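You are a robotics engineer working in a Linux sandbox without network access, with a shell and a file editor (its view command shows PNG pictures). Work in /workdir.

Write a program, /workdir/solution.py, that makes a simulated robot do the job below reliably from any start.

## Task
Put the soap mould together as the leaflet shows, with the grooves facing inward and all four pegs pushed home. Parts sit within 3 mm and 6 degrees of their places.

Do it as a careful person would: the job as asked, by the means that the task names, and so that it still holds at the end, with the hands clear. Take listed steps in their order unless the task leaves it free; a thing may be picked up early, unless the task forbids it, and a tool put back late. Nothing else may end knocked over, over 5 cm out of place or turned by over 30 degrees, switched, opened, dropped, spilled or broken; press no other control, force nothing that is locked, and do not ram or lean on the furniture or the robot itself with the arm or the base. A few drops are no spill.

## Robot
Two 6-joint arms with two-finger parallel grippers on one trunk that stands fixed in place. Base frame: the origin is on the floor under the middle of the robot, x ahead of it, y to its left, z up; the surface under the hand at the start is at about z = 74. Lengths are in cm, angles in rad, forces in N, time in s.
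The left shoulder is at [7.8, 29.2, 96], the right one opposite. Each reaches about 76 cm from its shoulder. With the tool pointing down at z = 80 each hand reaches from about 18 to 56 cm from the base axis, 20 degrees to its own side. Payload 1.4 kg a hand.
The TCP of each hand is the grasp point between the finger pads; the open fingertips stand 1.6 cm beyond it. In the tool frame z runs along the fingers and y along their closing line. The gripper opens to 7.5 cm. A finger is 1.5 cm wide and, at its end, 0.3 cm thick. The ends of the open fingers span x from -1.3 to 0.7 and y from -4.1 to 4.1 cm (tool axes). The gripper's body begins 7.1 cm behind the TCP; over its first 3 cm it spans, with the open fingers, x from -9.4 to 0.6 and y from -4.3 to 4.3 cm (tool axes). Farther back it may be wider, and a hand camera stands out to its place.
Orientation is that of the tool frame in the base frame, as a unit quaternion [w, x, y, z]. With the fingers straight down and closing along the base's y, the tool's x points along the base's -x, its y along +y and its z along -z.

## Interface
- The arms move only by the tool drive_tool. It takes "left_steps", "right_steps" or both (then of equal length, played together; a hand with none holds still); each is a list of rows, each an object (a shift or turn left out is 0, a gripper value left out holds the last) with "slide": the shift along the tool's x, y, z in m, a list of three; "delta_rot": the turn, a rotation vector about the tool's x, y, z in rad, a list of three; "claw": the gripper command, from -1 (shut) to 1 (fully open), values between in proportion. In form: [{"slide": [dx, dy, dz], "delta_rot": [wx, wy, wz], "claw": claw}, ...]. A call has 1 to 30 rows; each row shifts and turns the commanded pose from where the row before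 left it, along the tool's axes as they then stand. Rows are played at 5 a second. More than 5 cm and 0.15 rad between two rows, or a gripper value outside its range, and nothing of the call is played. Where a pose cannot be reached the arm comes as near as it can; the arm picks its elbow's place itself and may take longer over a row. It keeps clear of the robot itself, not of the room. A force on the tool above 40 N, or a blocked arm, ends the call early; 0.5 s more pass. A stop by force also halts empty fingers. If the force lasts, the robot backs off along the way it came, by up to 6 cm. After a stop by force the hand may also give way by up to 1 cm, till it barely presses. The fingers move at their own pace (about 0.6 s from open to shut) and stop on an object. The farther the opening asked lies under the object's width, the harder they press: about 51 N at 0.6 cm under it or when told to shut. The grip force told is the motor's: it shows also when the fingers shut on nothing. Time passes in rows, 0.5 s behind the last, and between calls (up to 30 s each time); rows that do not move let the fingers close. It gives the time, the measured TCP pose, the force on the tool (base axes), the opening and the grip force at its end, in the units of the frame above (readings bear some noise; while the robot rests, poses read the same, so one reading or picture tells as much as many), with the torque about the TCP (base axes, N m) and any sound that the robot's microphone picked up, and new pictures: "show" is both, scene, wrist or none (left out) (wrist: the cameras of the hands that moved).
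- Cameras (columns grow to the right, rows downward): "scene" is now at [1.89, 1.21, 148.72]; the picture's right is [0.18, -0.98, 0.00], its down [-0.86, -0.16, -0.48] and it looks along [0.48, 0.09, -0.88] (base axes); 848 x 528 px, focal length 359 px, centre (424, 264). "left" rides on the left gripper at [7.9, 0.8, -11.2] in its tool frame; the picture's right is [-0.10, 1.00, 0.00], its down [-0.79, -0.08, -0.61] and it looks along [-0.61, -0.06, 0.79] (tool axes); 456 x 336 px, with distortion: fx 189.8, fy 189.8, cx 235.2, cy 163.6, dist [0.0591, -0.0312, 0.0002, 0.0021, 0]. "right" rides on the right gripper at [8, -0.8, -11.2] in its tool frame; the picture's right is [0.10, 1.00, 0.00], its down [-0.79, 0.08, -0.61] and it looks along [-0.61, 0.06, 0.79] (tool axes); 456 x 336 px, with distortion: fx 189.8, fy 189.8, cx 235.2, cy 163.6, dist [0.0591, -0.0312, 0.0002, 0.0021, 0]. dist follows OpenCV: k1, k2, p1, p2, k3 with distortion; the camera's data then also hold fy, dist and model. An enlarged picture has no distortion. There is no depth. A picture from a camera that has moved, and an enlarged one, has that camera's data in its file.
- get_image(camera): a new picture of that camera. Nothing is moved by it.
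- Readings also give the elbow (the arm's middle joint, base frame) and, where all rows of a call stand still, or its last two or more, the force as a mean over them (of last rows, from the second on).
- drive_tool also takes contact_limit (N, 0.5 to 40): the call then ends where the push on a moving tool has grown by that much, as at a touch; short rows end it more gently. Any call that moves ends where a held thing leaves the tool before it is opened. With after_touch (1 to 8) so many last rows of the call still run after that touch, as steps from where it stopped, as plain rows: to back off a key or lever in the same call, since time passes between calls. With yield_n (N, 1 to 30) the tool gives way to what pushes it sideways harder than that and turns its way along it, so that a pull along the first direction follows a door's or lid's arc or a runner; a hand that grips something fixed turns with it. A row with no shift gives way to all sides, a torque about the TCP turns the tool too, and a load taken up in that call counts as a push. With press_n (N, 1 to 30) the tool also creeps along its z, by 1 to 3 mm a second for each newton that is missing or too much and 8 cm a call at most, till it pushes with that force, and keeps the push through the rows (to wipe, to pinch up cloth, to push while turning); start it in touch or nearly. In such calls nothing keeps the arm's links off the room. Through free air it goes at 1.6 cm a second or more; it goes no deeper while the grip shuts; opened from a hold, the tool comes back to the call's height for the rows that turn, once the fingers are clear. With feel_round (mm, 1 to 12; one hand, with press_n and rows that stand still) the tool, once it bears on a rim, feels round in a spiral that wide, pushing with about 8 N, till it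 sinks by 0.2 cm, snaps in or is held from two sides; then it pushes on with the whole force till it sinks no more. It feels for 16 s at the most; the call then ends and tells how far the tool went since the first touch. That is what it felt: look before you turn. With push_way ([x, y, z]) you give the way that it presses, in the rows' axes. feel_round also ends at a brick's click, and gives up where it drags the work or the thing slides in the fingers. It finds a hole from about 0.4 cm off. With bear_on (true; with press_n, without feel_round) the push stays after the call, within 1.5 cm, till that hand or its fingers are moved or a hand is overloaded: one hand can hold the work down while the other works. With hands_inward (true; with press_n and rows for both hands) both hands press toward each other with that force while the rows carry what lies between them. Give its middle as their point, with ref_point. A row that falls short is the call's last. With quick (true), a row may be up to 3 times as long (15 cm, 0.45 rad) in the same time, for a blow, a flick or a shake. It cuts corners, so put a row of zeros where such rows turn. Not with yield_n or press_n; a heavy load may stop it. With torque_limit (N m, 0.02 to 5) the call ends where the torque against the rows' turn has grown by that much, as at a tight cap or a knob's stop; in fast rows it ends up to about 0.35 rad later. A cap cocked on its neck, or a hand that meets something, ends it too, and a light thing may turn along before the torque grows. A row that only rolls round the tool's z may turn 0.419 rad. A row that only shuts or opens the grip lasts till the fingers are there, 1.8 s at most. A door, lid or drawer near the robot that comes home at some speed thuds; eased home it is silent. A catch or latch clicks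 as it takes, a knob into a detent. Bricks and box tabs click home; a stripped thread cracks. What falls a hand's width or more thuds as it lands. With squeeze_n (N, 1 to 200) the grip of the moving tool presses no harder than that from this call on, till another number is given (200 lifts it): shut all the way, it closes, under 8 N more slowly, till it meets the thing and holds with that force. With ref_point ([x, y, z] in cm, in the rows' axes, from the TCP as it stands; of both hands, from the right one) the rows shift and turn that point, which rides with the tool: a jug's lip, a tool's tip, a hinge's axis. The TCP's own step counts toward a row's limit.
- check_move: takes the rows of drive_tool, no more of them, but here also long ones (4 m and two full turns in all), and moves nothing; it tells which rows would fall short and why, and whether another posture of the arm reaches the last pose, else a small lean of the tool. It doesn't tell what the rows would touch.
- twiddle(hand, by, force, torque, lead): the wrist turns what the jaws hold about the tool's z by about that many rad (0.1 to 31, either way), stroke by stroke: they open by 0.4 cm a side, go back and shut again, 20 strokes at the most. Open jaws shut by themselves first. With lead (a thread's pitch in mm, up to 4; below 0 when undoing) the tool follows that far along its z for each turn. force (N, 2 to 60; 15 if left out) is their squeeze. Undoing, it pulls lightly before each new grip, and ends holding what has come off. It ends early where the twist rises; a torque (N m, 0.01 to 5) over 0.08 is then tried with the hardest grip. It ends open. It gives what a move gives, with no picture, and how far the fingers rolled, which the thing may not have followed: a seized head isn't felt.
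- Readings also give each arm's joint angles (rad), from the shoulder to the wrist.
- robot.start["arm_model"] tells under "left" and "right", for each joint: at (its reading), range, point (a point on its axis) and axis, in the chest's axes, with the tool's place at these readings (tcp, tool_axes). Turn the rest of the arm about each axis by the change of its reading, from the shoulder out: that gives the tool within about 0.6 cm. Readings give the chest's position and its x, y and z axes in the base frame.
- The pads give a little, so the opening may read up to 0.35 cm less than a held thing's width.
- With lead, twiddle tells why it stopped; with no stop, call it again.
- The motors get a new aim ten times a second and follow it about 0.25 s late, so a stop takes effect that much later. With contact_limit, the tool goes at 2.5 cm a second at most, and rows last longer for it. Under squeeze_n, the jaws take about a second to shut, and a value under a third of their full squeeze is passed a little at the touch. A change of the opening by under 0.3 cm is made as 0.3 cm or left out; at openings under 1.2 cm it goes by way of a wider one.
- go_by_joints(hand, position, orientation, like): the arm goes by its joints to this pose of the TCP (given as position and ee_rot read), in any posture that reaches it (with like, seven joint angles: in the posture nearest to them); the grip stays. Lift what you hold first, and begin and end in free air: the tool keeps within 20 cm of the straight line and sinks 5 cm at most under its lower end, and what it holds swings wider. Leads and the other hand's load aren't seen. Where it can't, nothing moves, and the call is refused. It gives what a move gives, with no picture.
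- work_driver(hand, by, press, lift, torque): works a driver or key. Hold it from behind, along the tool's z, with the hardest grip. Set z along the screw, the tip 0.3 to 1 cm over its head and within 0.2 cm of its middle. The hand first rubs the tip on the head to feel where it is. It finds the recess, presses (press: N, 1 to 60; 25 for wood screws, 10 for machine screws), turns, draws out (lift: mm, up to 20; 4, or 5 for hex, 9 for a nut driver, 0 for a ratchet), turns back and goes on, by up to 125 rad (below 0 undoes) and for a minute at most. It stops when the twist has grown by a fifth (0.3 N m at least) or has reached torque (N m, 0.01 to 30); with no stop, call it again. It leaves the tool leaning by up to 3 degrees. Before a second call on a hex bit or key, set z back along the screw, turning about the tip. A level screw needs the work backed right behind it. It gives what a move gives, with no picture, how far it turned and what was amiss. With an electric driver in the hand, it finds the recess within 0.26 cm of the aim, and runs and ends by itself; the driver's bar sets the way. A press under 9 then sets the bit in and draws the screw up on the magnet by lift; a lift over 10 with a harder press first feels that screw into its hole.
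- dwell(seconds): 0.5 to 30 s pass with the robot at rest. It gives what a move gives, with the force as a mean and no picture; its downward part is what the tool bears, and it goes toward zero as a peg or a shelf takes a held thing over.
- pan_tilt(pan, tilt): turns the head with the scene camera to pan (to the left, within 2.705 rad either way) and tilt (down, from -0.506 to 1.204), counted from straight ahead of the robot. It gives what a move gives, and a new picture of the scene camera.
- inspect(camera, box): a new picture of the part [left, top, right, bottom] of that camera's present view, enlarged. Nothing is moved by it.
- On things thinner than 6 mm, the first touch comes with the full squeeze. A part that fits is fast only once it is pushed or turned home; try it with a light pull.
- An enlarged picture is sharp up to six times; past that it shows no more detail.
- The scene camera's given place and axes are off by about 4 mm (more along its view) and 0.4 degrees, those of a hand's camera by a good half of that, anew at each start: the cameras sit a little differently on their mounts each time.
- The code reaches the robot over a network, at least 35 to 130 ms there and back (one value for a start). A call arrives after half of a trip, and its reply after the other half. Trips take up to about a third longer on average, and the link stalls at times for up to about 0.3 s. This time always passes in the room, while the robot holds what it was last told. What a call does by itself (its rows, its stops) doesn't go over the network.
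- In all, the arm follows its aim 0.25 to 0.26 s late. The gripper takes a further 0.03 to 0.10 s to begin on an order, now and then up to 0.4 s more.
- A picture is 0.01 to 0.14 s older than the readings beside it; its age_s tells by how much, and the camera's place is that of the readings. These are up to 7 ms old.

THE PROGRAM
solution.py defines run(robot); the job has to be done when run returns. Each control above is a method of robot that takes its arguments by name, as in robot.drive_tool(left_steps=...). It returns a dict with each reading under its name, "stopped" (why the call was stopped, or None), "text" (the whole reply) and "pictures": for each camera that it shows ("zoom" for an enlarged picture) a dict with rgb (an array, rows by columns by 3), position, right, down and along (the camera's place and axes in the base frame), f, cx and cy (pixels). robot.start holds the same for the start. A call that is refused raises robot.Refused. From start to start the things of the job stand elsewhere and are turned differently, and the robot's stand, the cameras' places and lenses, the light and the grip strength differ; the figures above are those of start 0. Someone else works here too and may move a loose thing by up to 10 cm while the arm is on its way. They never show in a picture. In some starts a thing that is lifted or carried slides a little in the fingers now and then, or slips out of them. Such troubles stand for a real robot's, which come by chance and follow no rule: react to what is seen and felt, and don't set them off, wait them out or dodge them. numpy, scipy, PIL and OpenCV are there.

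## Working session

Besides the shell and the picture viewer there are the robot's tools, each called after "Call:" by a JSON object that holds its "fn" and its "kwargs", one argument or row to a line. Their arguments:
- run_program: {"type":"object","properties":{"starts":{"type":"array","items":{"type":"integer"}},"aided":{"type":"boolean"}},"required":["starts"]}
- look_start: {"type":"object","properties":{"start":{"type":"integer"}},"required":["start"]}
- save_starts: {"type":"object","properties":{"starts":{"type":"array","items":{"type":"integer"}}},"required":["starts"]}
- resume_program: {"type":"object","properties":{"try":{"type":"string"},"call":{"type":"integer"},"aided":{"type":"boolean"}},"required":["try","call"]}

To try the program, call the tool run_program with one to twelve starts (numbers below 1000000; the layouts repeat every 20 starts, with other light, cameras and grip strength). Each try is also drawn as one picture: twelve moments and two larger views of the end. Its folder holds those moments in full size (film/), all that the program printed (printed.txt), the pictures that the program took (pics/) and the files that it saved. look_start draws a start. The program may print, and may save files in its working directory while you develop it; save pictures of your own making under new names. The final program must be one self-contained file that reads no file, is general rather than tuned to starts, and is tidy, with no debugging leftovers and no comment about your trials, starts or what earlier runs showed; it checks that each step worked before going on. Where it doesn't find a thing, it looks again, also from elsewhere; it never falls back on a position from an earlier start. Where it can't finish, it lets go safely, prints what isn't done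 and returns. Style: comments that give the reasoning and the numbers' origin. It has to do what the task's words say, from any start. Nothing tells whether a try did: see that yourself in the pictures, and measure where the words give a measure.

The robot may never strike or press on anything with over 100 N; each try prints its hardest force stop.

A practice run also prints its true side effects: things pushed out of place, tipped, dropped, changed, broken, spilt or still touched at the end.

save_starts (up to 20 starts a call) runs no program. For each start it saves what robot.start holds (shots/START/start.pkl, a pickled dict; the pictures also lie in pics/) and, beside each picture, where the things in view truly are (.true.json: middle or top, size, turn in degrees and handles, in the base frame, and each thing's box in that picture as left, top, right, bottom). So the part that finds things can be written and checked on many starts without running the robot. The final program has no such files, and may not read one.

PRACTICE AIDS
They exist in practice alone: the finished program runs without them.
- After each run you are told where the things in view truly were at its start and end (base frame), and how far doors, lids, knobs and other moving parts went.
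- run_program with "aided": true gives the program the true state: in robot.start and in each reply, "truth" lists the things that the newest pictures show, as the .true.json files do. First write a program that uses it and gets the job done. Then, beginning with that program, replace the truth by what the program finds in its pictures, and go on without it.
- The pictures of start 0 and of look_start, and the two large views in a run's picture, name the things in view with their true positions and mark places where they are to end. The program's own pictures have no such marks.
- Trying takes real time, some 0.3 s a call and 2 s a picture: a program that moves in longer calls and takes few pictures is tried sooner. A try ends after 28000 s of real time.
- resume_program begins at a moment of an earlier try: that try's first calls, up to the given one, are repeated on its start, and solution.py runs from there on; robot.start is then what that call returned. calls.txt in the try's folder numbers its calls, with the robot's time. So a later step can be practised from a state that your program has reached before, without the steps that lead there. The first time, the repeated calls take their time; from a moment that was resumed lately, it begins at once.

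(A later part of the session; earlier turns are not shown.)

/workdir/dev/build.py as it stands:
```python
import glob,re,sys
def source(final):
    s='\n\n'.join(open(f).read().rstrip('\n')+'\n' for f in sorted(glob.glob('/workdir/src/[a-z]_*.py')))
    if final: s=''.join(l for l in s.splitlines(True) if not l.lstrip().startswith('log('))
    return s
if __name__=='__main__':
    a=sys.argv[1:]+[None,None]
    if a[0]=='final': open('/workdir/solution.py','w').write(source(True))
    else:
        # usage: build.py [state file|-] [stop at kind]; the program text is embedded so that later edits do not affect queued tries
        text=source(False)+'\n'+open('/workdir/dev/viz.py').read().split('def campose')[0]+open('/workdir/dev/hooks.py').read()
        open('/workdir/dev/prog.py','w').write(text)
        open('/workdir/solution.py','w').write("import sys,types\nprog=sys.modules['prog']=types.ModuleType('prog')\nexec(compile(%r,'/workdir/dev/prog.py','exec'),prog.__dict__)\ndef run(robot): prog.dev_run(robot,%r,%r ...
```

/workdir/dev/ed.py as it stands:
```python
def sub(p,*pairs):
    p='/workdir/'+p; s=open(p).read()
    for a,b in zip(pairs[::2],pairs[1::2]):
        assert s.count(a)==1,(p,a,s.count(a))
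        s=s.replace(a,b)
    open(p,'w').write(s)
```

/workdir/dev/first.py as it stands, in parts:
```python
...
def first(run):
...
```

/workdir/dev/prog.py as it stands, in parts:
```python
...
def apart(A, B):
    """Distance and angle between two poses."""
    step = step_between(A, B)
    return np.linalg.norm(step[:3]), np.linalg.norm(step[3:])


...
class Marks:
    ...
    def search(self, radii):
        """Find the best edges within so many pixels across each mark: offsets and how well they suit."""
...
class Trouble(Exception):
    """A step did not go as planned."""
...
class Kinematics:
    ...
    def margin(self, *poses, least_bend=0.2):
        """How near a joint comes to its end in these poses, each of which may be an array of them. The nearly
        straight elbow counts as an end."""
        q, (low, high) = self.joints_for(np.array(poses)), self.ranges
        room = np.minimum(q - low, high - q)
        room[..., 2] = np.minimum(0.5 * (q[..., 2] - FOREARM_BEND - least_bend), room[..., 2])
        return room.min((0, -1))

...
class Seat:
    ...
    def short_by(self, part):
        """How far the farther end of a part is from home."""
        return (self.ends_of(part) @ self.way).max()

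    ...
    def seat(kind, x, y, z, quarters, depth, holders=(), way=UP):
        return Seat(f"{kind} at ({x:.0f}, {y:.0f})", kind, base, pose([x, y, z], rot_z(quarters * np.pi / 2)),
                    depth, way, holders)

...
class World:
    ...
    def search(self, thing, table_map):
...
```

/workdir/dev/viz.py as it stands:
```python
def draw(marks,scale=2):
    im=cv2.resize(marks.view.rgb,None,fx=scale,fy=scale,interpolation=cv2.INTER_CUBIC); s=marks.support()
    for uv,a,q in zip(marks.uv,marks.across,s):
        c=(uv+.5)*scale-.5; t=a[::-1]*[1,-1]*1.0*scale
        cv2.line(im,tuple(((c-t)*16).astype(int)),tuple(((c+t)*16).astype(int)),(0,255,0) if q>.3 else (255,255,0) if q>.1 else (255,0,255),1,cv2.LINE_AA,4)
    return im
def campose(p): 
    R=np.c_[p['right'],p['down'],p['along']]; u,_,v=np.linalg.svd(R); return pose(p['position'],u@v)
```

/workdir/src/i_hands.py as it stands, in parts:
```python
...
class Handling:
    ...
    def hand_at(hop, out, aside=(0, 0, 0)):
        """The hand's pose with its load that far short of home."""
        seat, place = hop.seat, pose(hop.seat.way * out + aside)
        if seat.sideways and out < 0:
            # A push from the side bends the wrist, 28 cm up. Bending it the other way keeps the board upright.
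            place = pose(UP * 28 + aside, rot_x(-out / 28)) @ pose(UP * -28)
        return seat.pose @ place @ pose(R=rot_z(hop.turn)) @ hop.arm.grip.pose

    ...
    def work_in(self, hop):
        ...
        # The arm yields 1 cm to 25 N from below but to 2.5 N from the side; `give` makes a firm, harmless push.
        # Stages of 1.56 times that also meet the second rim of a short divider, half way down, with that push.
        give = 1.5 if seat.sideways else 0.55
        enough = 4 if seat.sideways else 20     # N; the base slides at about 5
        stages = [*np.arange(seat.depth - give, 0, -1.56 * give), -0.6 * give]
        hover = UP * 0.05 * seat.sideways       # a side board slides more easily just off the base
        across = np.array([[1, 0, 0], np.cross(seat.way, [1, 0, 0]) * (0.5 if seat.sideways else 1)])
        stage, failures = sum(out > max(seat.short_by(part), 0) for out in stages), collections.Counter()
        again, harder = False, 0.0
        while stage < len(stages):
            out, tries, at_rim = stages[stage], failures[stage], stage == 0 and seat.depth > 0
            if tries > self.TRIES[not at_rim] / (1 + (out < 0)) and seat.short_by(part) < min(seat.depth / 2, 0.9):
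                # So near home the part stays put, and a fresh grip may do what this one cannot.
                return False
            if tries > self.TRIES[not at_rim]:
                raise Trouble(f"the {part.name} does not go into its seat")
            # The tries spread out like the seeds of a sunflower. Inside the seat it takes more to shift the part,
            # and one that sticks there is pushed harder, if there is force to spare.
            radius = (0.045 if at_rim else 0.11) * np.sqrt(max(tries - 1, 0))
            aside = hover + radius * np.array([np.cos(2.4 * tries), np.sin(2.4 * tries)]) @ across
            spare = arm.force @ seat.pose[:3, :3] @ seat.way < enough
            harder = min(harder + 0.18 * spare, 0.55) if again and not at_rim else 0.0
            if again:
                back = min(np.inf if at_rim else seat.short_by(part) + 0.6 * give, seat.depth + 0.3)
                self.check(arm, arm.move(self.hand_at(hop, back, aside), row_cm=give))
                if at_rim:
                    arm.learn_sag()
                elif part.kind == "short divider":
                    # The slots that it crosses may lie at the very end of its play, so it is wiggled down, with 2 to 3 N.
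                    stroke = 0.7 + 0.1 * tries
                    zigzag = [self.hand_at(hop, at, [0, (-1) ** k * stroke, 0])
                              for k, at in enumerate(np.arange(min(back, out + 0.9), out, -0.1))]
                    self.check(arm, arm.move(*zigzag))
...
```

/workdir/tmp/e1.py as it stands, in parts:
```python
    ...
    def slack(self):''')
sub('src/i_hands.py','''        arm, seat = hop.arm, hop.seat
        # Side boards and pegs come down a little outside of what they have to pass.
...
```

```bash
cd /workdir && grep -v "STATE\|in seat\|fallen\|examined" runs/051_start6022/log.txt | cut -c1-165 | sed -n "9,42p"; echo ...;  grep -v "STATE\|in seat\|fallen\|examined" runs/051_start6022/log.txt | cut -c1-165 | awk '$1>=200' | head -60
```

```text
  14    move r 4 gap 0.40 by [0.14 -0.03 2.30] lag [-0.10  0.14 -0.14 |-0.1  0.1  0.0] F [0, 0, -1] 
  20    move r 17 gap 0.40 by [0.27 32.66 8.72] lag [-0.19  0.19 -0.05 | 0.1  0.4  0.5] F [-3, -4, -1] 
  23    look 4 r un 42 sup 0.48 0.57 0.45 0.40 low 0.36 hand [ 0.01 -0.11 -0.03 |-0.1  0.2  0.1] grasp [ 0.09 -0.07 -0.12 |-0.1 -0.4 -0.2] 0.39
  26    move r 2 gap 0.40 by [0.46 0.02 -3.31] lag [-0.21  0.13 -0.03 |-0.1  0.4  0.4] F [1, 0, 0] 
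  29    look 5 r un 4 sup 0.43 0.44 0.40 0.41 low 0.32 hand [ 0.03  0.01 -0.05 |-0.1  0.1 -0.1] grasp [ 0.04 -0.01 -0.12 | 0.1 -0.1  0.1] 0.37
  31    move r 2 gap 0.40 by [0.33 -0.15 -0.80] lag [-0.14  0.24 -0.03 |-0.0  0.3  0.2] F [2, 3, 2] 
  35    look 6 r un 1 sup 0.43 0.50 0.36 0.41 low 0.29 hand [ 0.08  0.04  0.05 |-0.0  0.1 -0.1] grasp [ 0.02 -0.06  0.01 |-0.1 -0.1 -0.2] 0.37
  39    move r 3 gap 0.40 by [0.20 -0.29 -0.76] lag [-0.19  0.21  0.53 | 0.0  0.0  0.4] F [0, 1, 10] 
  43    look 7 r un 0 sup 0.45 0.47 0.40 0.41 low 0.32 hand [-0.09  0.05 -0.18 |-0.2 -0.1  0.0] grasp [-0.00  0.02 -0.06 |-0.1  0.2  0.0] 0.38
  44 stage 4.45 try 0 short 5.36 [-0.28  0.17 -0.84 |-0.5 -0.2 -0.1] [-0.20 0.70 9.50]
  49    move r 2 gap 0.40 by [0.20 -0.29 0.06] lag [-0.12  0.24  0.07 | 0.4  0.0  0.4] F [0, 1, 3] 
  53    move r 4 gap 0.40 by [0.11 -0.28 -0.97] lag [-0.13  0.23  0.77 | 0.6 -0.2  0.4] F [0, 1, 14] 
  57    look 8 r un 0 sup 0.45 0.53 0.43 0.41 low 0.33 hand [-0.01 -0.01 -0.02 |-0.1 -0.0  0.0] grasp [ 0.02  0.02 -0.07 |-0.0  0.3  0.1] 0.36
  57 stage 4.45 try 1 short 5.34 [-0.32  0.09 -0.83 |-0.8 -0.0  0.1] [0.50 1.00 13.70]
  63    move r 2 gap 0.40 by [0.18 -0.22 -0.00] lag [ 0.00  0.25  0.14 | 0.2 -0.0  0.3] F [-3, -3, 2] 
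  67    move r 4 gap 0.41 by [-0.05 -0.27 -1.06] lag [ 0.36  0.13  0.61 |-0.2 -1.3  0.0] F [-2, 1, 8] 
  71    look 9 r un 1 sup 0.45 0.52 0.41 0.39 low 0.31 hand [-0.03 -0.02  0.03 | 0.2 -0.4 -0.1] grasp [-0.00 -0.01 -0.00 | 0.1 -1.4 -0.0] 0.38
  71 stage 4.45 try 2 short 5.49 [-0.54  0.07 -0.38 | 0.3 -3.2 -0.0] [-2.10 1.10 7.50]
  78    move r 2 gap 0.40 by [-0.32 -0.22 0.25] lag [ 0.19  0.15  0.14 |-0.1 -1.1  0.1] F [-2, -2, 0] 
  82    move r 4 gap 0.41 by [-0.30 -0.12 -1.04] lag [ 0.43  0.12  0.70 |-0.0 -1.7 -0.1] F [-2, 1, 8] 
  86    look 10 r un 2 sup 0.44 0.46 0.39 0.39 low 0.31 hand [-0.01 -0.00  0.05 |-0.0  0.2  0.0] grasp [ 0.01  0.00 -0.04 | 0.1 -1.1  0.1] 0.37
  86 stage 4.45 try 3 short 5.39 [-0.61  0.01 -0.41 |-0.1 -2.2  0.4] [-1.60 1.20 7.50]
  93    move r 2 gap 0.40 by [-0.34 -0.10 0.17] lag [ 0.28  0.14  0.13 | 0.1 -1.0 -0.2] F [-1, -2, 2] 
  98    move r 4 gap 0.41 by [-0.38 -0.11 -1.01] lag [ 0.45  0.09  0.61 |-0.3 -1.6 -0.2] F [-5, -3, 7] 
 102    look 11 r un 1 sup 0.42 0.46 0.31 0.40 low 0.28 hand [-0.04 -0.03 -0.02 | 0.0 -0.0  0.0] grasp [ 0.03  0.02 -0.03 | 0.2 -1.9  0.2] 0.35
 102 stage 4.45 try 4 short 5.47 [-0.57  0.02 -0.39 | 0.4 -3.1  0.3] [-4.60 -2.90 6.90]
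 110    move r 2 gap 0.40 by [-0.58 -0.03 0.18] lag [ 0.42  0.13  0.18 |-0.2 -1.5 -0.3] F [-2, -3, 2] 
 114    move r 4 gap 0.41 by [-0.53 -0.10 -1.06] lag [ 0.58  0.06  0.64 |-0.5 -2.0 -0.3] F [-3, -4, 6] 
 118    look 12 r un 2 sup 0.43 0.46 0.36 0.40 low 0.29 hand [-0.00 -0.01  0.02 | 0.0 -0.1  0.0] grasp [ 0.00 -0.02 -0.01 |-0.1 -1.6 -0.0] 0.36
 118 stage 4.45 try 5 short 5.38 [-0.45  0.02 -0.38 | 0.3 -2.9  0.1] [-3.30 -3.60 6.40]
 124    move r 2 gap 0.41 by [-0.52 -0.20 0.21] lag [ 0.22  0.21  0.30 | 0.1 -1.2 -0.1] F [0, 2, 6] 
 129    move r 4 gap 0.41 by [-0.23 -0.22 -1.21] lag [ 0.23  0.17  0.45 | 0.0 -1.3 -0.2] F [-5, -3, 6] 
 133    look 13 r un 2 sup 0.42 0.42 0.36 0.40 low 0.28 hand [ 0.09  0.02 -0.01 |-0.0  0.1 -0.1] grasp [-0.02  0.00 -0.01 |-0.1 -4.5 -0.1] 0.36
 133 stage 4.45 try 6 short 5.41 [-0.00 -0.08 -0.26 |-0.1 -4.7 -0.0] [-4.60 -3.00 6.40]
...
 200    move r 4 gap 0.43 by [-0.59 -0.24 -0.83] lag [ 0.42  0.29  0.37 | 0.5 -1.9  0.1] F [1, 2, 6] 
 204    look 18 r un 2 sup 0.42 0.37 0.29 0.39 low 0.28 hand [ 0.03  0.10  0.03 |-0.0  0.1 -0.0] grasp [ 0.01 -0.00  0.07 |-0.4 -3.9 -0.0] 0.37
 204 stage 4.45 try 11 short 5.13 [ 0.09 -0.14 -0.02 |-1.0 -4.3 -0.5] [0.90 2.00 6.50]
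 213    move r 3 gap 0.41 by [-1.21 -1.05 0.24] lag [ 0.83  0.77 -0.27 | 1.6 -2.7  0.1] F [3, 3, 0] 
 218    move r 3 gap 0.41 by [-0.69 -0.63 -0.51] lag [ 0.69  0.65 -0.17 | 1.4 -2.4  0.3] F [-1, 0, 0] 
 223    look 19 r un 2 sup 0.40 0.33 0.31 0.31 low 0.06 hand [-0.22  0.10  0.11 | 0.1  0.1  0.2] grasp [-0.00  0.02  0.05 | 0.0 -3.7  0.2] 0.38
 223 stage 4.45 try 12 short 4.28 [-0.09 -0.29  0.83 |-1.6 -4.5 -0.6] [-0.60 -0.10 -0.40]
 232    move r 4 gap 0.41 by [-1.34 -0.86 -0.51] lag [ 1.33  0.89 -0.30 | 2.1 -4.1  0.4] F [0, -1, 0] 
 236    look 20 r un 2 sup 0.41 0.34 0.35 0.32 low 0.11 hand [-0.13 -0.03 -0.01 |-0.0 -0.1  0.2] grasp [-0.03 -0.00  0.04 |-0.0 -1.4  0.0] 0.37
 236 stage 3.59 try 0 short 3.33 [-0.24 -0.30  0.78 |-2.7 -3.7 -0.8] [0.30 -1.10 -0.50]
 244    move r 4 gap 0.41 by [-1.56 -0.89 -0.51] lag [ 1.55  0.93  0.22 | 2.2 -4.7  0.2] F [1, 0, 6] 
 244 stage 2.73 try 0 short 2.92 [-0.14 -0.26  0.22 |-2.9 -2.8 -0.9] [0.80 0.50 6.10]
 249    move r 4 gap 0.43 by [-1.44 -0.82 -1.03] lag [ 1.47  0.89  0.47 | 2.4 -4.4  0.2] F [3, 1, 9] 
 253    look 21 r un 1 sup 0.41 0.29 0.34 0.30 low 0.11 hand [-0.02 -0.06 -0.18 |-0.2 -0.1  0.0] grasp [ 0.04 -0.00  0.01 | 0.7 -1.6 -0.1] 0.37
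 253 stage 1.88 try 0 short 2.69 [-0.09 -0.23 -0.22 |-2.5 -4.2 -0.6] [2.70 1.10 9.30]
 264    move r 2 gap 0.43 by [-1.79 -1.11 0.44] lag [ 1.92  0.99 -0.29 | 2.0 -5.7  0.1] F [2, 1, 4] 
 275    move r 9 gap 0.43 by [-1.51 -1.23 -0.59] lag [ 1.53  1.06  0.30 | 2.2 -5.2 -0.2] F [1, 1, 9] 
 280    move r 2 gap 0.43 by [-1.77 -0.66 -0.66] lag [ 1.54  0.87  0.62 | 2.2 -4.9  0.1] F [4, 2, 14] 
 285    look 22 r un 1 sup 0.42 0.28 0.35 0.30 low 0.10 hand [-0.03  0.06 -0.05 |-0.1 -0.1 -0.0] grasp [ 0.02  0.02  0.01 | 0.5 -0.3 -0.1] 0.39
 285 stage 1.88 try 1 short 2.44 [-0.11 -0.24 -0.08 |-2.5 -3.5 -0.6] [3.50 2.50 14.30]
 294    move r 2 gap 0.43 by [-1.68 -0.93 0.37] lag [ 1.67  0.91 -0.18 | 2.0 -5.4 -0.2] F [7, 5, 5] 
 311    move r 17 gap 0.45 by [-1.22 -1.28 -0.45] lag [ 1.48  1.08  0.26 | 2.2 -4.9 -0.4] F [3, 4, 11] 
 317    move r 4 gap 0.45 by [-1.78 -0.56 -0.81] lag [ 1.53  0.84  0.67 | 2.2 -4.7 -0.1] F [2, 1, 13] 
 321    look 23 r un 1 sup 0.42 0.28 0.31 0.31 low 0.10 hand [-0.00 -0.04 -0.03 | 0.0  0.0  0.1] grasp [ 0.03 -0.01  0.02 | 0.5 -2.3 -0.2] 0.37
 321 stage 1.88 try 2 short 2.52 [-0.10 -0.22  0.07 |-2.3 -5.0 -0.6] [2.30 1.00 13.20]
 329    move r 4 gap 0.47 by [-1.90 -1.24 0.59] lag [ 2.06  1.01 -0.41 | 1.5 -6.5 -0.5] F [1, 2, 3] 
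 343    move r 17 gap 0.49 by [-1.61 -1.38 -0.32] lag [ 1.69  1.27  0.16 | 2.3 -5.8 -0.6] F [2, 5, 7] 
 348    move r 4 gap 0.49 by [-1.97 -0.72 -0.86] lag [ 1.69  0.97  0.67 | 2.6 -5.2 -0.4] F [5, 1, 15] 
 348 stage 1.88 try 3 short 2.09 [-0.14 -0.33  0.24 |-3.4 -3.3 -0.7] [5.00 1.00 14.60]
 351    move r 1 gap 0.49 by [-1.65 -0.94 -0.99] lag [ 1.66  1.00  0.91 | 2.7 -4.9 -0.3] F [5, 2, 18] 
 355    look 24 r un 2 sup 0.40 0.26 0.32 0.31 low 0.08 hand [ 0.01  0.04 -0.03 |-0.1 -0.0 -0.0] grasp [ 0.01  0.01 -0.03 |-0.2 -0.5 -0.2] 0.34
 355 stage 1.02 try 0 short 2.08 [ 0.04 -0.18 -0.57 |-3.5 -3.4 -1.0] [5.10 2.10 17.70]
 363    move r 3 gap 0.49 by [-1.91 -1.24 0.35] lag [ 1.86  1.24 -0.15 | 2.9 -5.4 -0.3] F [4, 2, 4] 
 371    move r 9 gap 0.49 by [-1.44 -1.48 -0.99] lag [ 1.54  1.33  0.67 | 3.4 -4.8 -0.5] F [2, 2, 12] 
 374    move r 2 gap 0.49 by [-1.79 -0.92 -1.02] lag [ 1.63  1.08  0.93 | 3.6 -4.6 -0.4] F [7, 1, 18] 
 378    look 25 r un 1 sup 0.41 0.28 0.32 0.30 low 0.08 hand [-0.04  0.02 -0.02 |-0.0  0.0 -0.1] grasp [-0.02  0.04  0.00 | 0.0 -2.0 -0.0] 0.38
 378 stage 1.02 try 1 short 2.04 [ 0.04 -0.15 -0.37 |-4.2 -4.4 -1.1] [6.80 1.20 17.70]
 386    move r 4 gap 0.49 by [-2.19 -1.43 0.45] lag [ 2.18  1.40 -0.25 | 3.4 -6.7 -0.5] F [10, 6, 7] 
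 397    move r 17 gap 0.50 by [-1.70 -1.77 -0.83] lag [ 1.84  1.60  0.56 | 3.9 -5.7 -0.6] F [4, 2, 14] 
 400    move r 3 gap 0.50 by [-2.15 -1.06 -1.08] lag [ 1.96  1.25  0.97 | 4.0 -5.5 -0.4] F [7, 0, 17] 
 404    look 26 r un 1 sup 0.40 0.27 0.34 0.30 low 0.07 hand [-0.05 -0.02 -0.05 |-0.1 -0.0  0.0] grasp [-0.02  0.02 -0.01 |-0.1  0.9 -0.2] 0.38
 404 stage 1.02 try 2 short 1.59 [-0.03 -0.16 -0.25 |-4.8 -2.2 -1.3] [7.20 0.50 17.40]
 410    move r 3 gap 0.50 by [-1.92 -1.28 0.23] lag [ 1.96  1.28 -0.03 | 4.0 -5.0 -0.3] F [5, 2, 6] 
 422    move r 17 gap 0.50 by [-1.52 -1.68 -0.66] lag [ 1.68  1.47  0.50 | 3.8 -5.0 -0.5] F [5, 5, 15] 
 425    move r 4 gap 0.50 by [-1.97 -0.93 -1.18] lag [ 1.78  1.14  1.05 | 3.8 -4.9 -0.4] F [7, 0, 19] 
 429    look 27 r un 1 sup 0.41 0.28 0.34 0.30 low 0.07 hand [ 0.05 -0.02  0.00 | 0.1  0.1  0.0] grasp [-0.00 -0.00 -0.01 |-0.2 -0.3 -0.2] 0.39
 429 stage 1.02 try 3 short 1.60 [-0.04 -0.16 -0.18 |-4.4 -2.8 -1.3] [6.70 -0.20 19.00]
 436    move r 3 gap 0.50 by [-1.85 -1.40 0.27] lag [ 1.85  1.34 -0.07 | 4.0 -5.2 -0.2] F [8, 5, 7] 
 448    move r 17 gap 0.50 by [-1.46 -1.69 -0.57] lag [ 1.69  1.47  0.43 | 3.9 -5.1 -0.4] F [6, 5, 13] 
 452    move r 4 gap 0.50 by [-1.94 -0.98 -1.17] lag [ 1.60  1.15  0.95 | 3.7 -4.6 -0.2] F [7, 1, 19] 
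 456    look 28 r un 1 sup 0.40 0.28 0.35 0.31 low 0.07 hand [ 0.01  0.13 -0.05 |-0.1 -0.2 -0.2] grasp [-0.01 -0.01  0.03 |-0.0  0.3 -0.1] 0.42
 456 stage 1.02 try 4 short 1.40 [-0.08 -0.13 -0.06 |-4.4 -2.2 -1.5] [7.20 1.00 18.70]
 462    move r 3 gap 0.49 by [-1.90 -1.01 0.26] lag [ 1.91  1.12  0.03 | 3.3 -5.2  0.0] F [8, 2, 9] 
 473    move r 15 gap 0.49 by [-2.12 -0.67 -0.81] lag [ 2.04  0.80  0.60 | 3.2 -5.1  0.1] F [8, -2, 13] 
 476    move r 2 gap 0.49 by [-1.70 -1.13 -1.02] lag [ 1.84  1.05  0.89 | 3.1 -5.1 -0.0] F [7, 0, 18] 
 480    look 29 r un 1 sup 0.40 0.28 0.35 0.31 low 0.08 hand [ 0.03 -0.19  0.11 | 0.2  0.2  0.1] grasp [ 0.03 -0.01 -0.02 |-0.1  0.9 -0.1] 0.39
 480 stage 1.02 try 5 short 1.18 [-0.12 -0.12  0.10 |-3.6 -1.9 -1.2] [6.90 0.40 18.00]
 487    move r 2 gap 0.49 by [-1.52 -0.97 -1.08] lag [ 1.53  0.96  1.04 | 3.3 -4.1  0.1] F [6, 0, 17] 
 491    look 30 r un 0 sup 0.40 0.26 0.35 0.31 low 0.08 hand [ 0.01  0.01  0.00 |-0.0  0.0 -0.0] grasp [ 0.01  0.00  0.01 |-0.1  0.2  0.0] 0.41
 491 stage 0.16 try 0 short 1.10 [ 0.08 -0.10 -0.68 |-3.8 -1.7 -1.3] [6.10 -0.20 17.10]
```

```bash
cd /workdir && python -c "
import cv2,numpy as np
a=[cv2.imread(f'runs/051_start6022/look{n:03d}.jpg') for n in (6,20)]
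cv2.imwrite('tmp/a.png',cv2.resize(np.hstack(a),None,fx=0.75,fy=0.75,interpolation=cv2.INTER_AREA))"
cat > dev/q.py <<'EOF'
import glob,re,collections,numpy as np
for f in sorted(glob.glob('/workdir/runs/033*/log.txt')+glob.glob('/workdir/runs/043_start60*/log.txt')):
    D=collections.defaultdict(list); last=None; R=collections.defaultdict(list); kind=None
    for l in open(f):
        m=re.search(r'HOP (.*?) \d',l)
        if m: kind=m[1]
        m=re.search(r'stage (-?[\d.]+) try (\d+) short (-?[\d.]+)',l)
        if m:
            last=m
            if m[1]=='4.45' and float(m[3])>4.8: R[kind].append(float(m[3]))
        m=re.search(r'let go (.*? divider)',l)
        if m and last: D[m[1]].append(float(last[3]))
    print(f.split('/')[-2],dict(D),'rim',dict(R))
EOF
python dev/q.py
```

```text
033_start85 {'long divider': [0.03, 0.03], 'short divider': [0.14, 0.14, 0.3, 0.14, 0.21]} rim {'short divider': [5.35, 5.33, 5.29]}
033_start86 {'long divider': [0.06, 0.01], 'short divider': [-0.04, 0.34, 0.02, 0.05, 0.05]} rim {}
033_start87 {'long divider': [0.03, 0.0], 'short divider': [0.12, 0.23, 0.19, 0.08]} rim {}
033_start88 {'long divider': [0.04, 0.02], 'short divider': [0.13, 0.35, 0.22, 0.19]} rim {}
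033_start89 {'long divider': [-0.03, 0.01], 'short divider': [0.12, 0.09, 0.08, -0.01, 0.03]} rim {}
033_start90 {'long divider': [0.01, 0.07], 'short divider': [0.11, 0.04, 0.25, 0.11, 0.12]} rim {}
033_start91 {'long divider': [0.05, 0.04], 'short divider': [0.03, 0.04, 0.03, 0.02]} rim {}
033_start92 {'long divider': [0.01, 0.03], 'short divider': [0.06, 0.11, 0.22, 0.12]} rim {'long divider': [4.86]}
033_start93 {'long divider': [0.01, 0.01], 'short divider': [0.04, 0.11, -0.02, 0.1, -0.02, -0.0]} rim {}
033_start94 {'long divider': [-0.0, 0.01], 'short divider': [-0.02, -0.07, 0.01, -0.03, 0.04, 0.03]} rim {}
033_start95 {'long divider': [0.02, 0.01], 'short divider': [0.04, 0.07, -0.05, 0.04, -0.03, 0.11]} rim {}
033_start96 {'long divider': [0.03, 0.07], 'short divider': [0.03, 0.01, 0.05, 0.05]} rim {}
043_start6021 {'long divider': [0.11, 0.17, 0.18, 0.2], 'short divider': [0.19, 0.02, -0.01, 0.02, 0.0, -0.02]} rim {'short divider': [5.38, 4.98, 5.05, 5.11]}
043_start6022 {'long divider': [0.06, 0.01], 'short divider': [0.09, 0.06, 0.05, 0.31, 0.14, -0.09]} rim {'short divider': [4.96, 5.33, 5.36, 5.23, 5.17, 5.24]}
043_start6077 {'long divider': [0.07, 0.06], 'short divider': [0.15, 0.2, 0.29, 0.13]} rim {}
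```

View /workdir/tmp/a.png

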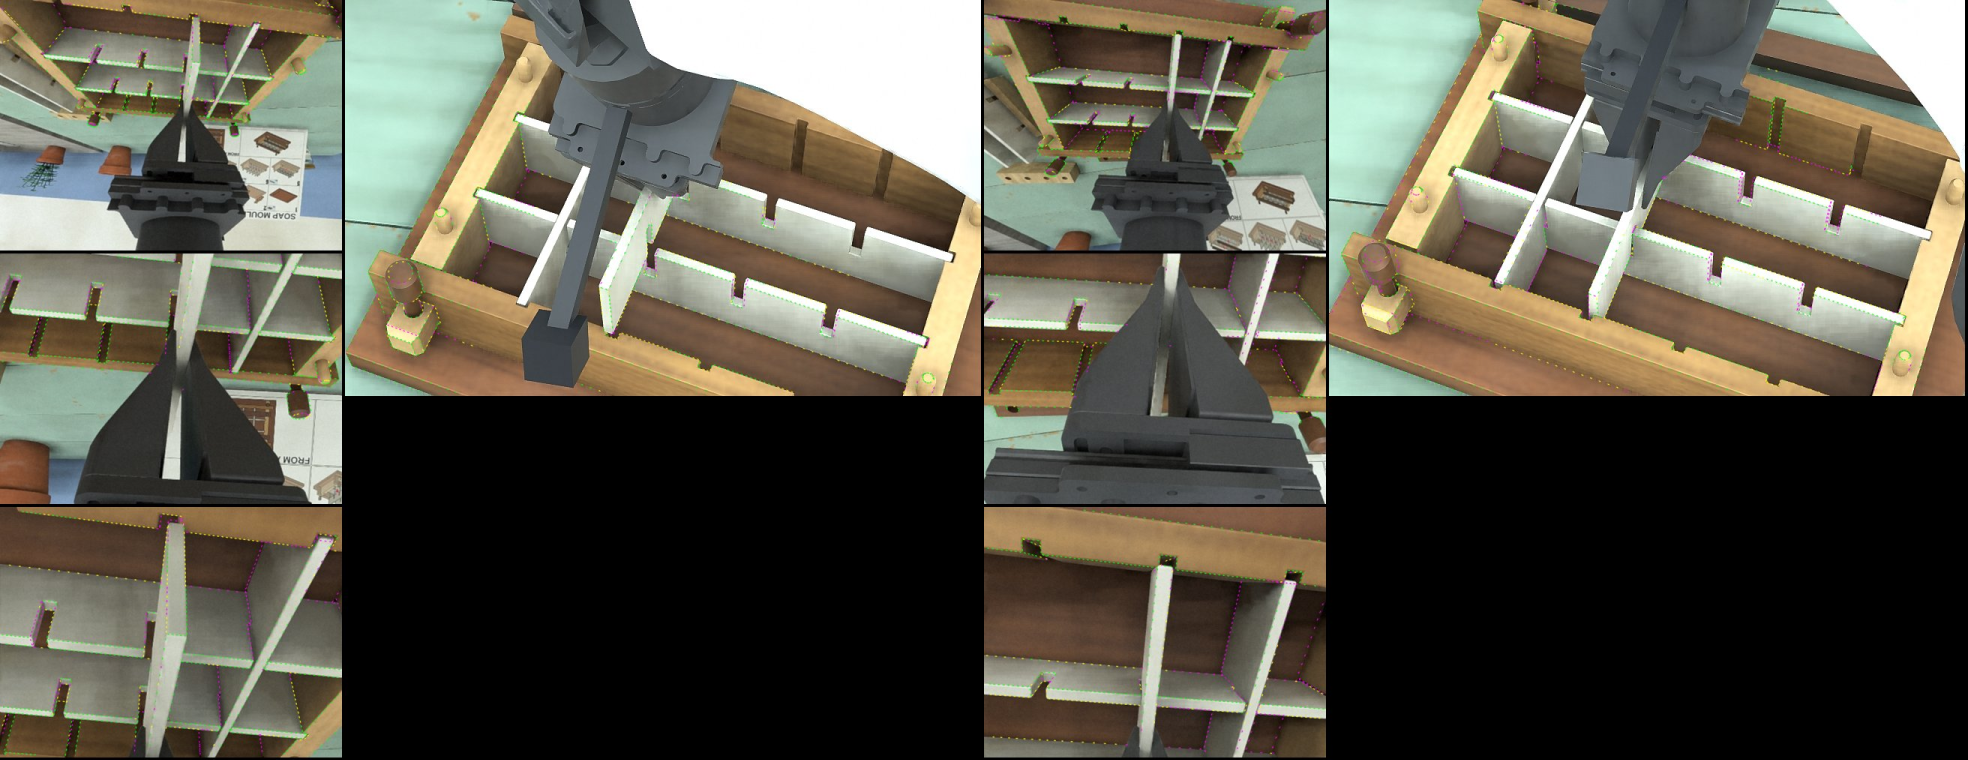

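```bash
cd /workdir && cat > dev/q.py <<'EOF'
import glob,re,collections,numpy as np
np.set_printoptions(precision=2,suppress=True,linewidth=170)
A=collections.defaultdict(list)
for f in sorted(glob.glob('/workdir/runs/033*/log.txt')+glob.glob('/workdir/runs/043_start60*/log.txt')+glob.glob('/workdir/runs/02[5-9]*/log.txt')):
    g=np.zeros(6); last=None; hop=None; first=None
    for l in open(f):
        m=re.search(r'HOP (.*?) \d .* -> (.*)',l)
        if m: hop=m; g=np.zeros(6); first=None
        if 'TROUBLE' in l or 'HANDOVER' in l: hop=None
        m=re.search(r'grasp \[(.*?)\]',l)
        if m:
            v=np.array(m[1].replace('|',' ').split(),float); g=g+v; first=v if first is None else first
        m=re.search(r'stage (-?[\d.]+) try (\d+) short (-?[\d.]+)',l)
        if m: last=m
        if 'let go' in l and hop and last and hop[2].startswith(hop[1]): A[hop[1]].append([*g,float(last[3]),first[2],first[4]]); hop=None
for k,a in A.items():
    a=np.array(a); print(k,len(a),'mean',a.mean(0)[[0,2,4,6]],'sd',a.std(0)[[0,2,4,6]],'corr',np.corrcoef(a[:,2],a[:,6])[0,1].round(2),'sd of short+dz',(a[:,2]+a[:,6]).std().round(2),(a[:,2]+a[:,6]).mean().round(2))
    print('   dz',np.sort(a[:,2])[[0,1,2,3,4,-5,-4,-3,-2,-1]],'first dz',np.sort(a[:,7])[[0,1,2,-3,-2,-1]],'first swing',np.sort(abs(a[:,8]))[-4:])
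EOF
python dev/q.py
```

```text
end board 69 mean [ 0.01 -0.07  0.    0.05] sd [0.05 0.05 0.21 0.02] corr -0.26 sd of short+dz 0.05 -0.02
   dz [-0.2  -0.18 -0.17 -0.17 -0.16  0.    0.01  0.01  0.01  0.05] first dz [-0.24 -0.19 -0.19  0.04  0.04  0.06] first swing [0.4 0.4 0.4 0.4]
side board 68 mean [ 0.01 -0.01  0.05  0.06] sd [0.09 0.17 0.46 0.04] corr 0.08 sd of short+dz 0.18 0.06
   dz [-0.14 -0.13 -0.13 -0.13 -0.12  0.1   0.11  0.12  0.48  1.23] first dz [-0.14 -0.14 -0.11  0.18  0.44  1.19] first swing [0.7 0.7 1.3 2.3]
peg 147 mean [-0.01 -0.    0.57  0.01] sd [0.06 0.08 1.62 0.03] corr -0.37 sd of short+dz 0.07 0.01
   dz [-0.24 -0.23 -0.22 -0.19 -0.18  0.17  0.17  0.18  0.19  0.21] first dz [-0.35 -0.31 -0.24  0.2   0.3   0.32] first swing [2.1 2.2 2.4 2.9]
long divider 58 mean [ 0.01 -0.   -0.06  0.03] sd [0.08 0.24 0.27 0.03] corr -0.19 sd of short+dz 0.24 0.02
   dz [-0.25 -0.22 -0.21 -0.2  -0.18  0.25  0.37  0.44  0.53  1.47] first dz [-0.23 -0.19 -0.17  0.44  0.53  1.4 ] first swing [0.4 0.5 0.5 0.9]
short divider 114 mean [ 0.03 -0.04  0.    0.1 ] sd [0.08 0.12 0.71 0.1 ] corr -0.29 sd of short+dz 0.13 0.06
   dz [-0.32 -0.24 -0.24 -0.24 -0.21  0.19  0.22  0.32  0.37  0.61] first dz [-0.43 -0.31 -0.3   0.29  0.39  0.6 ] first swing [1.  1.  1.  1.5]
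batten 48 mean [-0.05 -0.03  0.2   0.09] sd [0.1  0.09 0.4  0.06] corr -0.03 sd of short+dz 0.11 0.06
   dz [-0.23 -0.22 -0.18 -0.16 -0.15  0.09  0.14  0.15  0.16  0.23] first dz [-0.22 -0.22 -0.2   0.14  0.17  0.22] first swing [0.5 0.5 0.5 2.4]
```

```bash
cd /workdir && cat > dev/e.py <<'EOF'
from ed import sub
sub('src/i_hands.py',
'''        again, harder = False, 0.0
''','''        again, harder, first_grip = False, 0.0, arm.grip.pose
''',
'''            if tries > self.TRIES[not at_rim] / (1 + (out < 0)) and seat.short_by(part) < min(seat.depth / 2, 0.9):
                # So near home the part stays put, and a fresh grip may do what this one cannot.
                return False
            if tries > self.TRIES[not at_rim]:
                raise Trouble(f"the {part.name} does not go into its seat")
''','''            nearly_home = seat.short_by(part) < min(seat.depth / 2, 0.9)
            swung = apart(first_grip, arm.grip.pose)[1] > 12 * DEG or arm.model.margin(self.hand_at(hop, out)) < -0.01
            if again and (swung or tries > self.TRIES[not at_rim] / (1 + (out < 0 and nearly_home))):
                if nearly_home:
                    # There the part stays put, and a fresh grip may do what this one cannot.
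                    return False
                raise Trouble(f"the {part.name} does not go into its seat")
''',
'''                back = min(np.inf if at_rim else seat.short_by(part) + 0.6 * give, seat.depth + 0.3)
''','''                # Heights seen from above may be 3 mm off; where the part has caught, there the rim is.
                caught = min(seat.short_by(part), seat.depth + 0.5)
                back = max(caught, seat.depth) + 0.3 if at_rim else min(caught + 0.6 * give, seat.depth + 0.3)
''')
EOF
cd dev; python e.py; cd ..; grep "STATE\|TROUBLE" runs/050_start6022/log.txt | head -3; grep -n "stage 1.88 try 0" -B3 runs/050_start6022/log.txt | head -4 | cut -c1-100; sed -n "674,730p" runs/050_start6022/calls.txt | awk '{printf "%s:%s ",$1,substr($4,1,1)}'; ls runs/050_start6022/pre00*
```

```text
 888 STATE 673 open ['short divider at (-7, 0)'] 3
1116 TROUBLE the short divider 2 does not go into its seat 
1116 STATE 752 open ['short divider at (-7, 0)'] 3
24- 958 stage 2.73 try 0 short 2.85 [-0.00 -0.01 -0.13 | 0.1  0.0 -0.0] [-0.90 -0.10 0.50]
25- 964    move r 4 gap 0.41 by [0.21 -0.06 -0.89] lag [-0.13 -0.06  0.72 |-0.3  0.2  0.2] F [-1, 1,
26- 969    look 9 r un 1 sup 0.44 0.40 0.34 0.36 low 0.28 hand [ 0.01  0.06 -0.19 |-0.3  0.5 -0.1] g
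27: 969 stage 1.88 try 0 short 2.92 [-0.39 -0.09 -0.92 |-0.4  0.4 -0.6] [-1.00 1.20 13.10]
674:d 675:i 676:i 677:d 678:i 679:i 680:d 681:i 682:i 683:d 684:d 685:d 686:i 687:i 688:i 689:i 690:d 691:i 692:i 693:i 694:i 695:d 696:i 697:i 698:i 699:i 700:d 701:i 702:i 703:i 704:i 705:d 706:i 707:i 708:i 709:i 710:d 711:d 712:i 713:i 714:i 715:i 716:d 717:d 718:i 719:i 720:i 721:i 722:d 723:d 724:i 725:i 726:i 727:i 728:d 729:d 730:i runs/050_start6022/pre001.pkl
runs/050_start6022/pre002.pkl
runs/050_start6022/pre003.pkl
runs/050_start6022/pre004.pkl
runs/050_start6022/pre005.pkl
runs/050_start6022/pre006.pkl
runs/050_start6022/pre007.pkl
runs/050_start6022/pre008.pkl
runs/050_start6022/pre009.pkl
```

```bash
cd /workdir && python dev/build.py runs/043_start6022/state_673.pkl 12
```

```text
(no output)
```

Call:
{"fn": "resume_program", "kwargs": {
  "try": "043_start6022",
  "call": 673
}}

```text
start 6022: the program ran to its end; ended at 905 s after 287 calls; force stops 0; side effects: none; picture: runs/052_start6022/film.png
truly, at the start (base frame, cm): soap mould base middle [40.4, 4.1, 74.9], turned 77.0 degrees; mould end board middle [62.0, -29.3, 77.6], turned 173.0 degrees; mould side board middle [45.9, 25.9, 76.5], turned 0.0 degrees; long divider middle [50.8, 45.0, 77.1], turned -1.0 degrees; top batten middle [59.7, 4.0, 74.6], turned 93.0 degrees; mould end board middle [44.6, -43.7, 77.6], turned -59.0 degrees; mould side board middle [44.0, 32.7, 76.5], turned 13.0 degrees; long divider middle [50.9, 49.2, 77.1], turned -1.0 degrees; top batten middle [51.7, 63.6, 74.6], turned 156.0 degrees; short divider middle [39.9, -18.2, 77.1], turned -87.0 degrees; mould peg middle [55.9, -18.3, 78.2], turned -102.0 degrees; short divider middle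 [40.1, -21.9, 77.1], turned -87.0 degrees; mould peg middle [55.1, -21.9, 78.2], turned -102.0 degrees; short divider middle [40.3, -25.6, 77.1], turned -87.0 degrees; mould peg middle [54.3, -25.5, 78.2], turned -102.0 degrees; short divider middle [40.5, -29.3, 77.1], turned -87.0 degrees
truly, at the end (base frame, cm): soap mould base middle [40.5, 4.1, 74.9], turned 77.0 degrees; mould end board middle [37.5, -8.4, 78.8], turned -104.0 degrees; mould side board middle [32.5, 6.1, 78.3], turned 77.0 degrees; long divider middle [43.1, 3.6, 78.3], turned -103.0 degrees; mould end board middle [43.5, 16.7, 78.8], turned 77.0 degrees; mould side board middle [48.5, 2.3, 78.3], turned -104.0 degrees; long divider middle [38.1, 4.8, 78.3], turned -103.0 degrees; top batten middle [51.7, 63.6, 74.6], turned 156.0 degrees; short divider middle [39.9, -18.3, 77.1], turned -86.0 degrees; mould peg middle [28.4, -6.1, 79.5], turned -29.0 degrees; short divider middle [40.1, -22.3, 77.1], turned -86.0 degrees; mould peg middle [46.6, -10.5, 79.5], turned -178.0 degrees; short divider middle [41.2, 6.7, 78.3], turned -104.0 degrees; mould peg middle [34.4, 19.0, 79.5], turned 31.0 degrees; short divider middle [42.2, 11.4, 78.3], turned -104.0 degrees; mould peg middle [52.6, 14.6, 79.5], turned 32.0 degrees
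Trouble: the short divider 2 does not go into its seat
Trouble: the short divider 2 does not go into its seat
stopped on purpose
```

```bash
cd /workdir && grep -v "  look\|STATE\|in seat\|fallen\|examined" runs/052_start6022/log.txt | cut -c1-130 | tail -n +10 | head -40
```

```text
  37    move r 4 gap 0.41 by [0.21 -0.31 -1.06] lag [-0.21  0.19  0.62 | 0.4  0.3  0.3] F [1, 1, 11] 
  40 stage 4.45 try 0 short 5.36 [-0.26  0.14 -0.87 |-0.7 -0.1  0.1] [0.70 1.40 11.40]
  45    move r 2 gap 0.41 by [0.24 -0.27 0.37] lag [-0.16  0.16  0.01 | 0.5  0.2  0.2] F [-1, -1, 0] 
  47    move r 5 gap 0.41 by [0.16 -0.16 -1.25] lag [-0.12  0.14 -0.04 | 0.0  0.4  0.2] F [-3, -3, -2] 
  51 stage 4.45 try 1 short 4.38 [ 0.06 -0.02  0.08 | 0.3  0.2 -0.3] [-2.80 -3.40 -1.50]
  56    move r 3 gap 0.41 by [0.18 -0.08 -0.72] lag [-0.19  0.06 -0.01 |-0.2  0.6  0.1] F [-1, 0, 1] 
  59 stage 3.59 try 0 short 3.69 [ 0.05 -0.06 -0.10 | 0.3  0.2 -0.5] [-0.70 -0.20 1.00]
  65    move r 4 gap 0.41 by [0.25 -0.05 -0.89] lag [-0.22  0.09  0.12 |-0.2  0.6  0.3] F [-1, 1, 5] 
  65 stage 2.73 try 0 short 2.92 [-0.01 -0.03 -0.17 | 0.3  0.2 -0.4] [-0.90 1.00 4.90]
  69    move r 4 gap 0.41 by [0.22 -0.08 -0.98] lag [-0.24  0.02  0.79 |-0.4  0.4  0.4] F [0, 0, 15] 
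  73 stage 1.88 try 0 short 2.98 [-0.43 -0.08 -1.01 | 0.1 -0.0 -0.3] [-0.30 0.50 14.60]
  81    move r 3 gap 0.41 by [0.21 -0.04 0.38] lag [-0.17  0.10 -0.06 |-0.2  0.5  0.4] F [-2, -2, 0] 
  93    move r 17 gap 0.41 by [-0.02 -0.85 -1.29] lag [-0.06  0.61  0.95 | 1.2 -0.4  0.5] F [-1, 1, 16] 
  96    move r 4 gap 0.41 by [0.24 0.17 -1.22] lag [-0.26  0.03  1.12 | 0.1  0.3  0.6] F [-3, -4, 18] 
 100 stage 1.88 try 1 short 3.01 [-0.40 -0.12 -1.04 |-0.3  0.2 -0.5] [-3.20 -3.50 17.90]
 107    move r 4 gap 0.41 by [0.27 0.09 0.40] lag [-0.25  0.03  0.06 | 0.1  0.5  0.6] F [-2, -2, 0] 
 121    move r 18 gap 0.41 by [0.03 -0.99 -1.44] lag [ 0.02  0.71  1.01 | 1.4 -0.7  0.7] F [-2, 0, 18] 
 125    move r 4 gap 0.41 by [0.20 0.28 -1.46] lag [-0.21 -0.11  1.32 |-0.3 -0.3  0.7] F [-5, -3, 21] 
 128 stage 1.88 try 2 short 3.03 [-0.41 -0.08 -1.06 |-0.0 -0.1 -0.7] [-5.20 -3.40 21.10]
 138    move r 4 gap 0.41 by [0.14 -0.15 0.39] lag [-0.07  0.16  0.05 |-0.1  0.1  0.7] F [0, -1, 1] 
 153    move r 18 gap 0.41 by [-0.04 -1.01 -1.44] lag [ 0.03  0.77  1.15 | 1.6 -0.7  0.7] F [-2, 2, 18] 
 158    move r 4 gap 0.41 by [0.07 0.11 -1.60] lag [-0.08  0.06  1.44 | 0.1 -0.3  0.8] F [-5, -2, 24] 
 162 stage 1.88 try 3 short 3.05 [-0.42 -0.10 -1.06 |-0.3 -0.3 -0.6] [-5.20 -1.50 23.80]
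 171    move r 5 gap 0.41 by [0.45 -0.06 0.41] lag [-0.34  0.15  0.09 |-0.2  0.8  0.6] F [-3, -3, -2] 
 190    move r 26 gap 0.41 by [-0.10 -1.18 -1.51] lag [ 0.04  0.93  1.15 | 1.5 -0.5  0.5] F [-3, 2, 18] 
 195    move r 5 gap 0.41 by [0.39 0.14 -1.60] lag [-0.32  0.03  1.45 |-0.3  0.1  0.5] F [-8, -2, 23] 
 199 stage 1.88 try 4 short 3.04 [-0.41 -0.05 -1.09 | 0.2 -0.0 -0.6] [-8.20 -1.50 22.90]
 206    move r 4 gap 0.41 by [0.12 0.07 0.38] lag [-0.15  0.10  0.12 |-0.0  0.5  0.5] F [0, 0, 0] 
 225    move r 26 gap 0.41 by [0.04 -1.40 -1.53] lag [-0.07  1.02  1.13 | 1.9 -0.6  0.6] F [-4, 1, 19] 
 230    move r 6 gap 0.41 by [0.18 0.31 -1.58] lag [-0.17 -0.03  1.47 |-0.5 -0.1  0.7] F [-7, -3, 23] 
 234 stage 1.88 try 5 short 3.13 [-0.43 -0.02 -1.13 | 0.3 -0.4 -0.7] [-6.90 -2.90 23.10]
 242    move r 5 gap 0.41 by [0.28 -0.36 0.42] lag [-0.18  0.33  0.00 | 0.2  0.2  0.4] F [-1, 2, 3] 
 266    move r 34 gap 0.41 by [-0.12 -1.32 -1.51] lag [ 0.08  1.07  1.19 | 1.7 -0.5  0.5] F [-5, 3, 20] 
 271    move r 5 gap 0.41 by [0.22 -0.05 -1.64] lag [-0.22  0.22  1.48 |-0.1 -0.1  0.5] F [-9, -2, 24] 
 274 stage 1.88 try 6 short 3.15 [-0.42 -0.07 -1.13 |-0.0 -0.5 -0.4] [-8.70 -2.10 24.20]
 283    move r 6 gap 0.40 by [0.30 -0.12 2.76] lag [-0.25  0.23 -0.43 |-0.0  0.7  0.3] F [1, 2, -1] 
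 283 TROUBLE the short divider 2 does not go into its seat 
 293    move r 36 gap 0.40 by [-28.56 -63.17 13.40] lag [ 0.01 -0.00 -0.10 |-0.1  0.3 -0.2] F [0, -1, -1] 
 303 HOP short divider 2 right at 1, heading 0, pitch 25 -> short divider at (2, 0) 5.25 1
 315    move r 35 gap 0.40 by [28.67 62.97 -9.31] lag [-0.16  0.13 -0.16 | 0.1  0.5  0.3] F [-1, -2, -1] 
```

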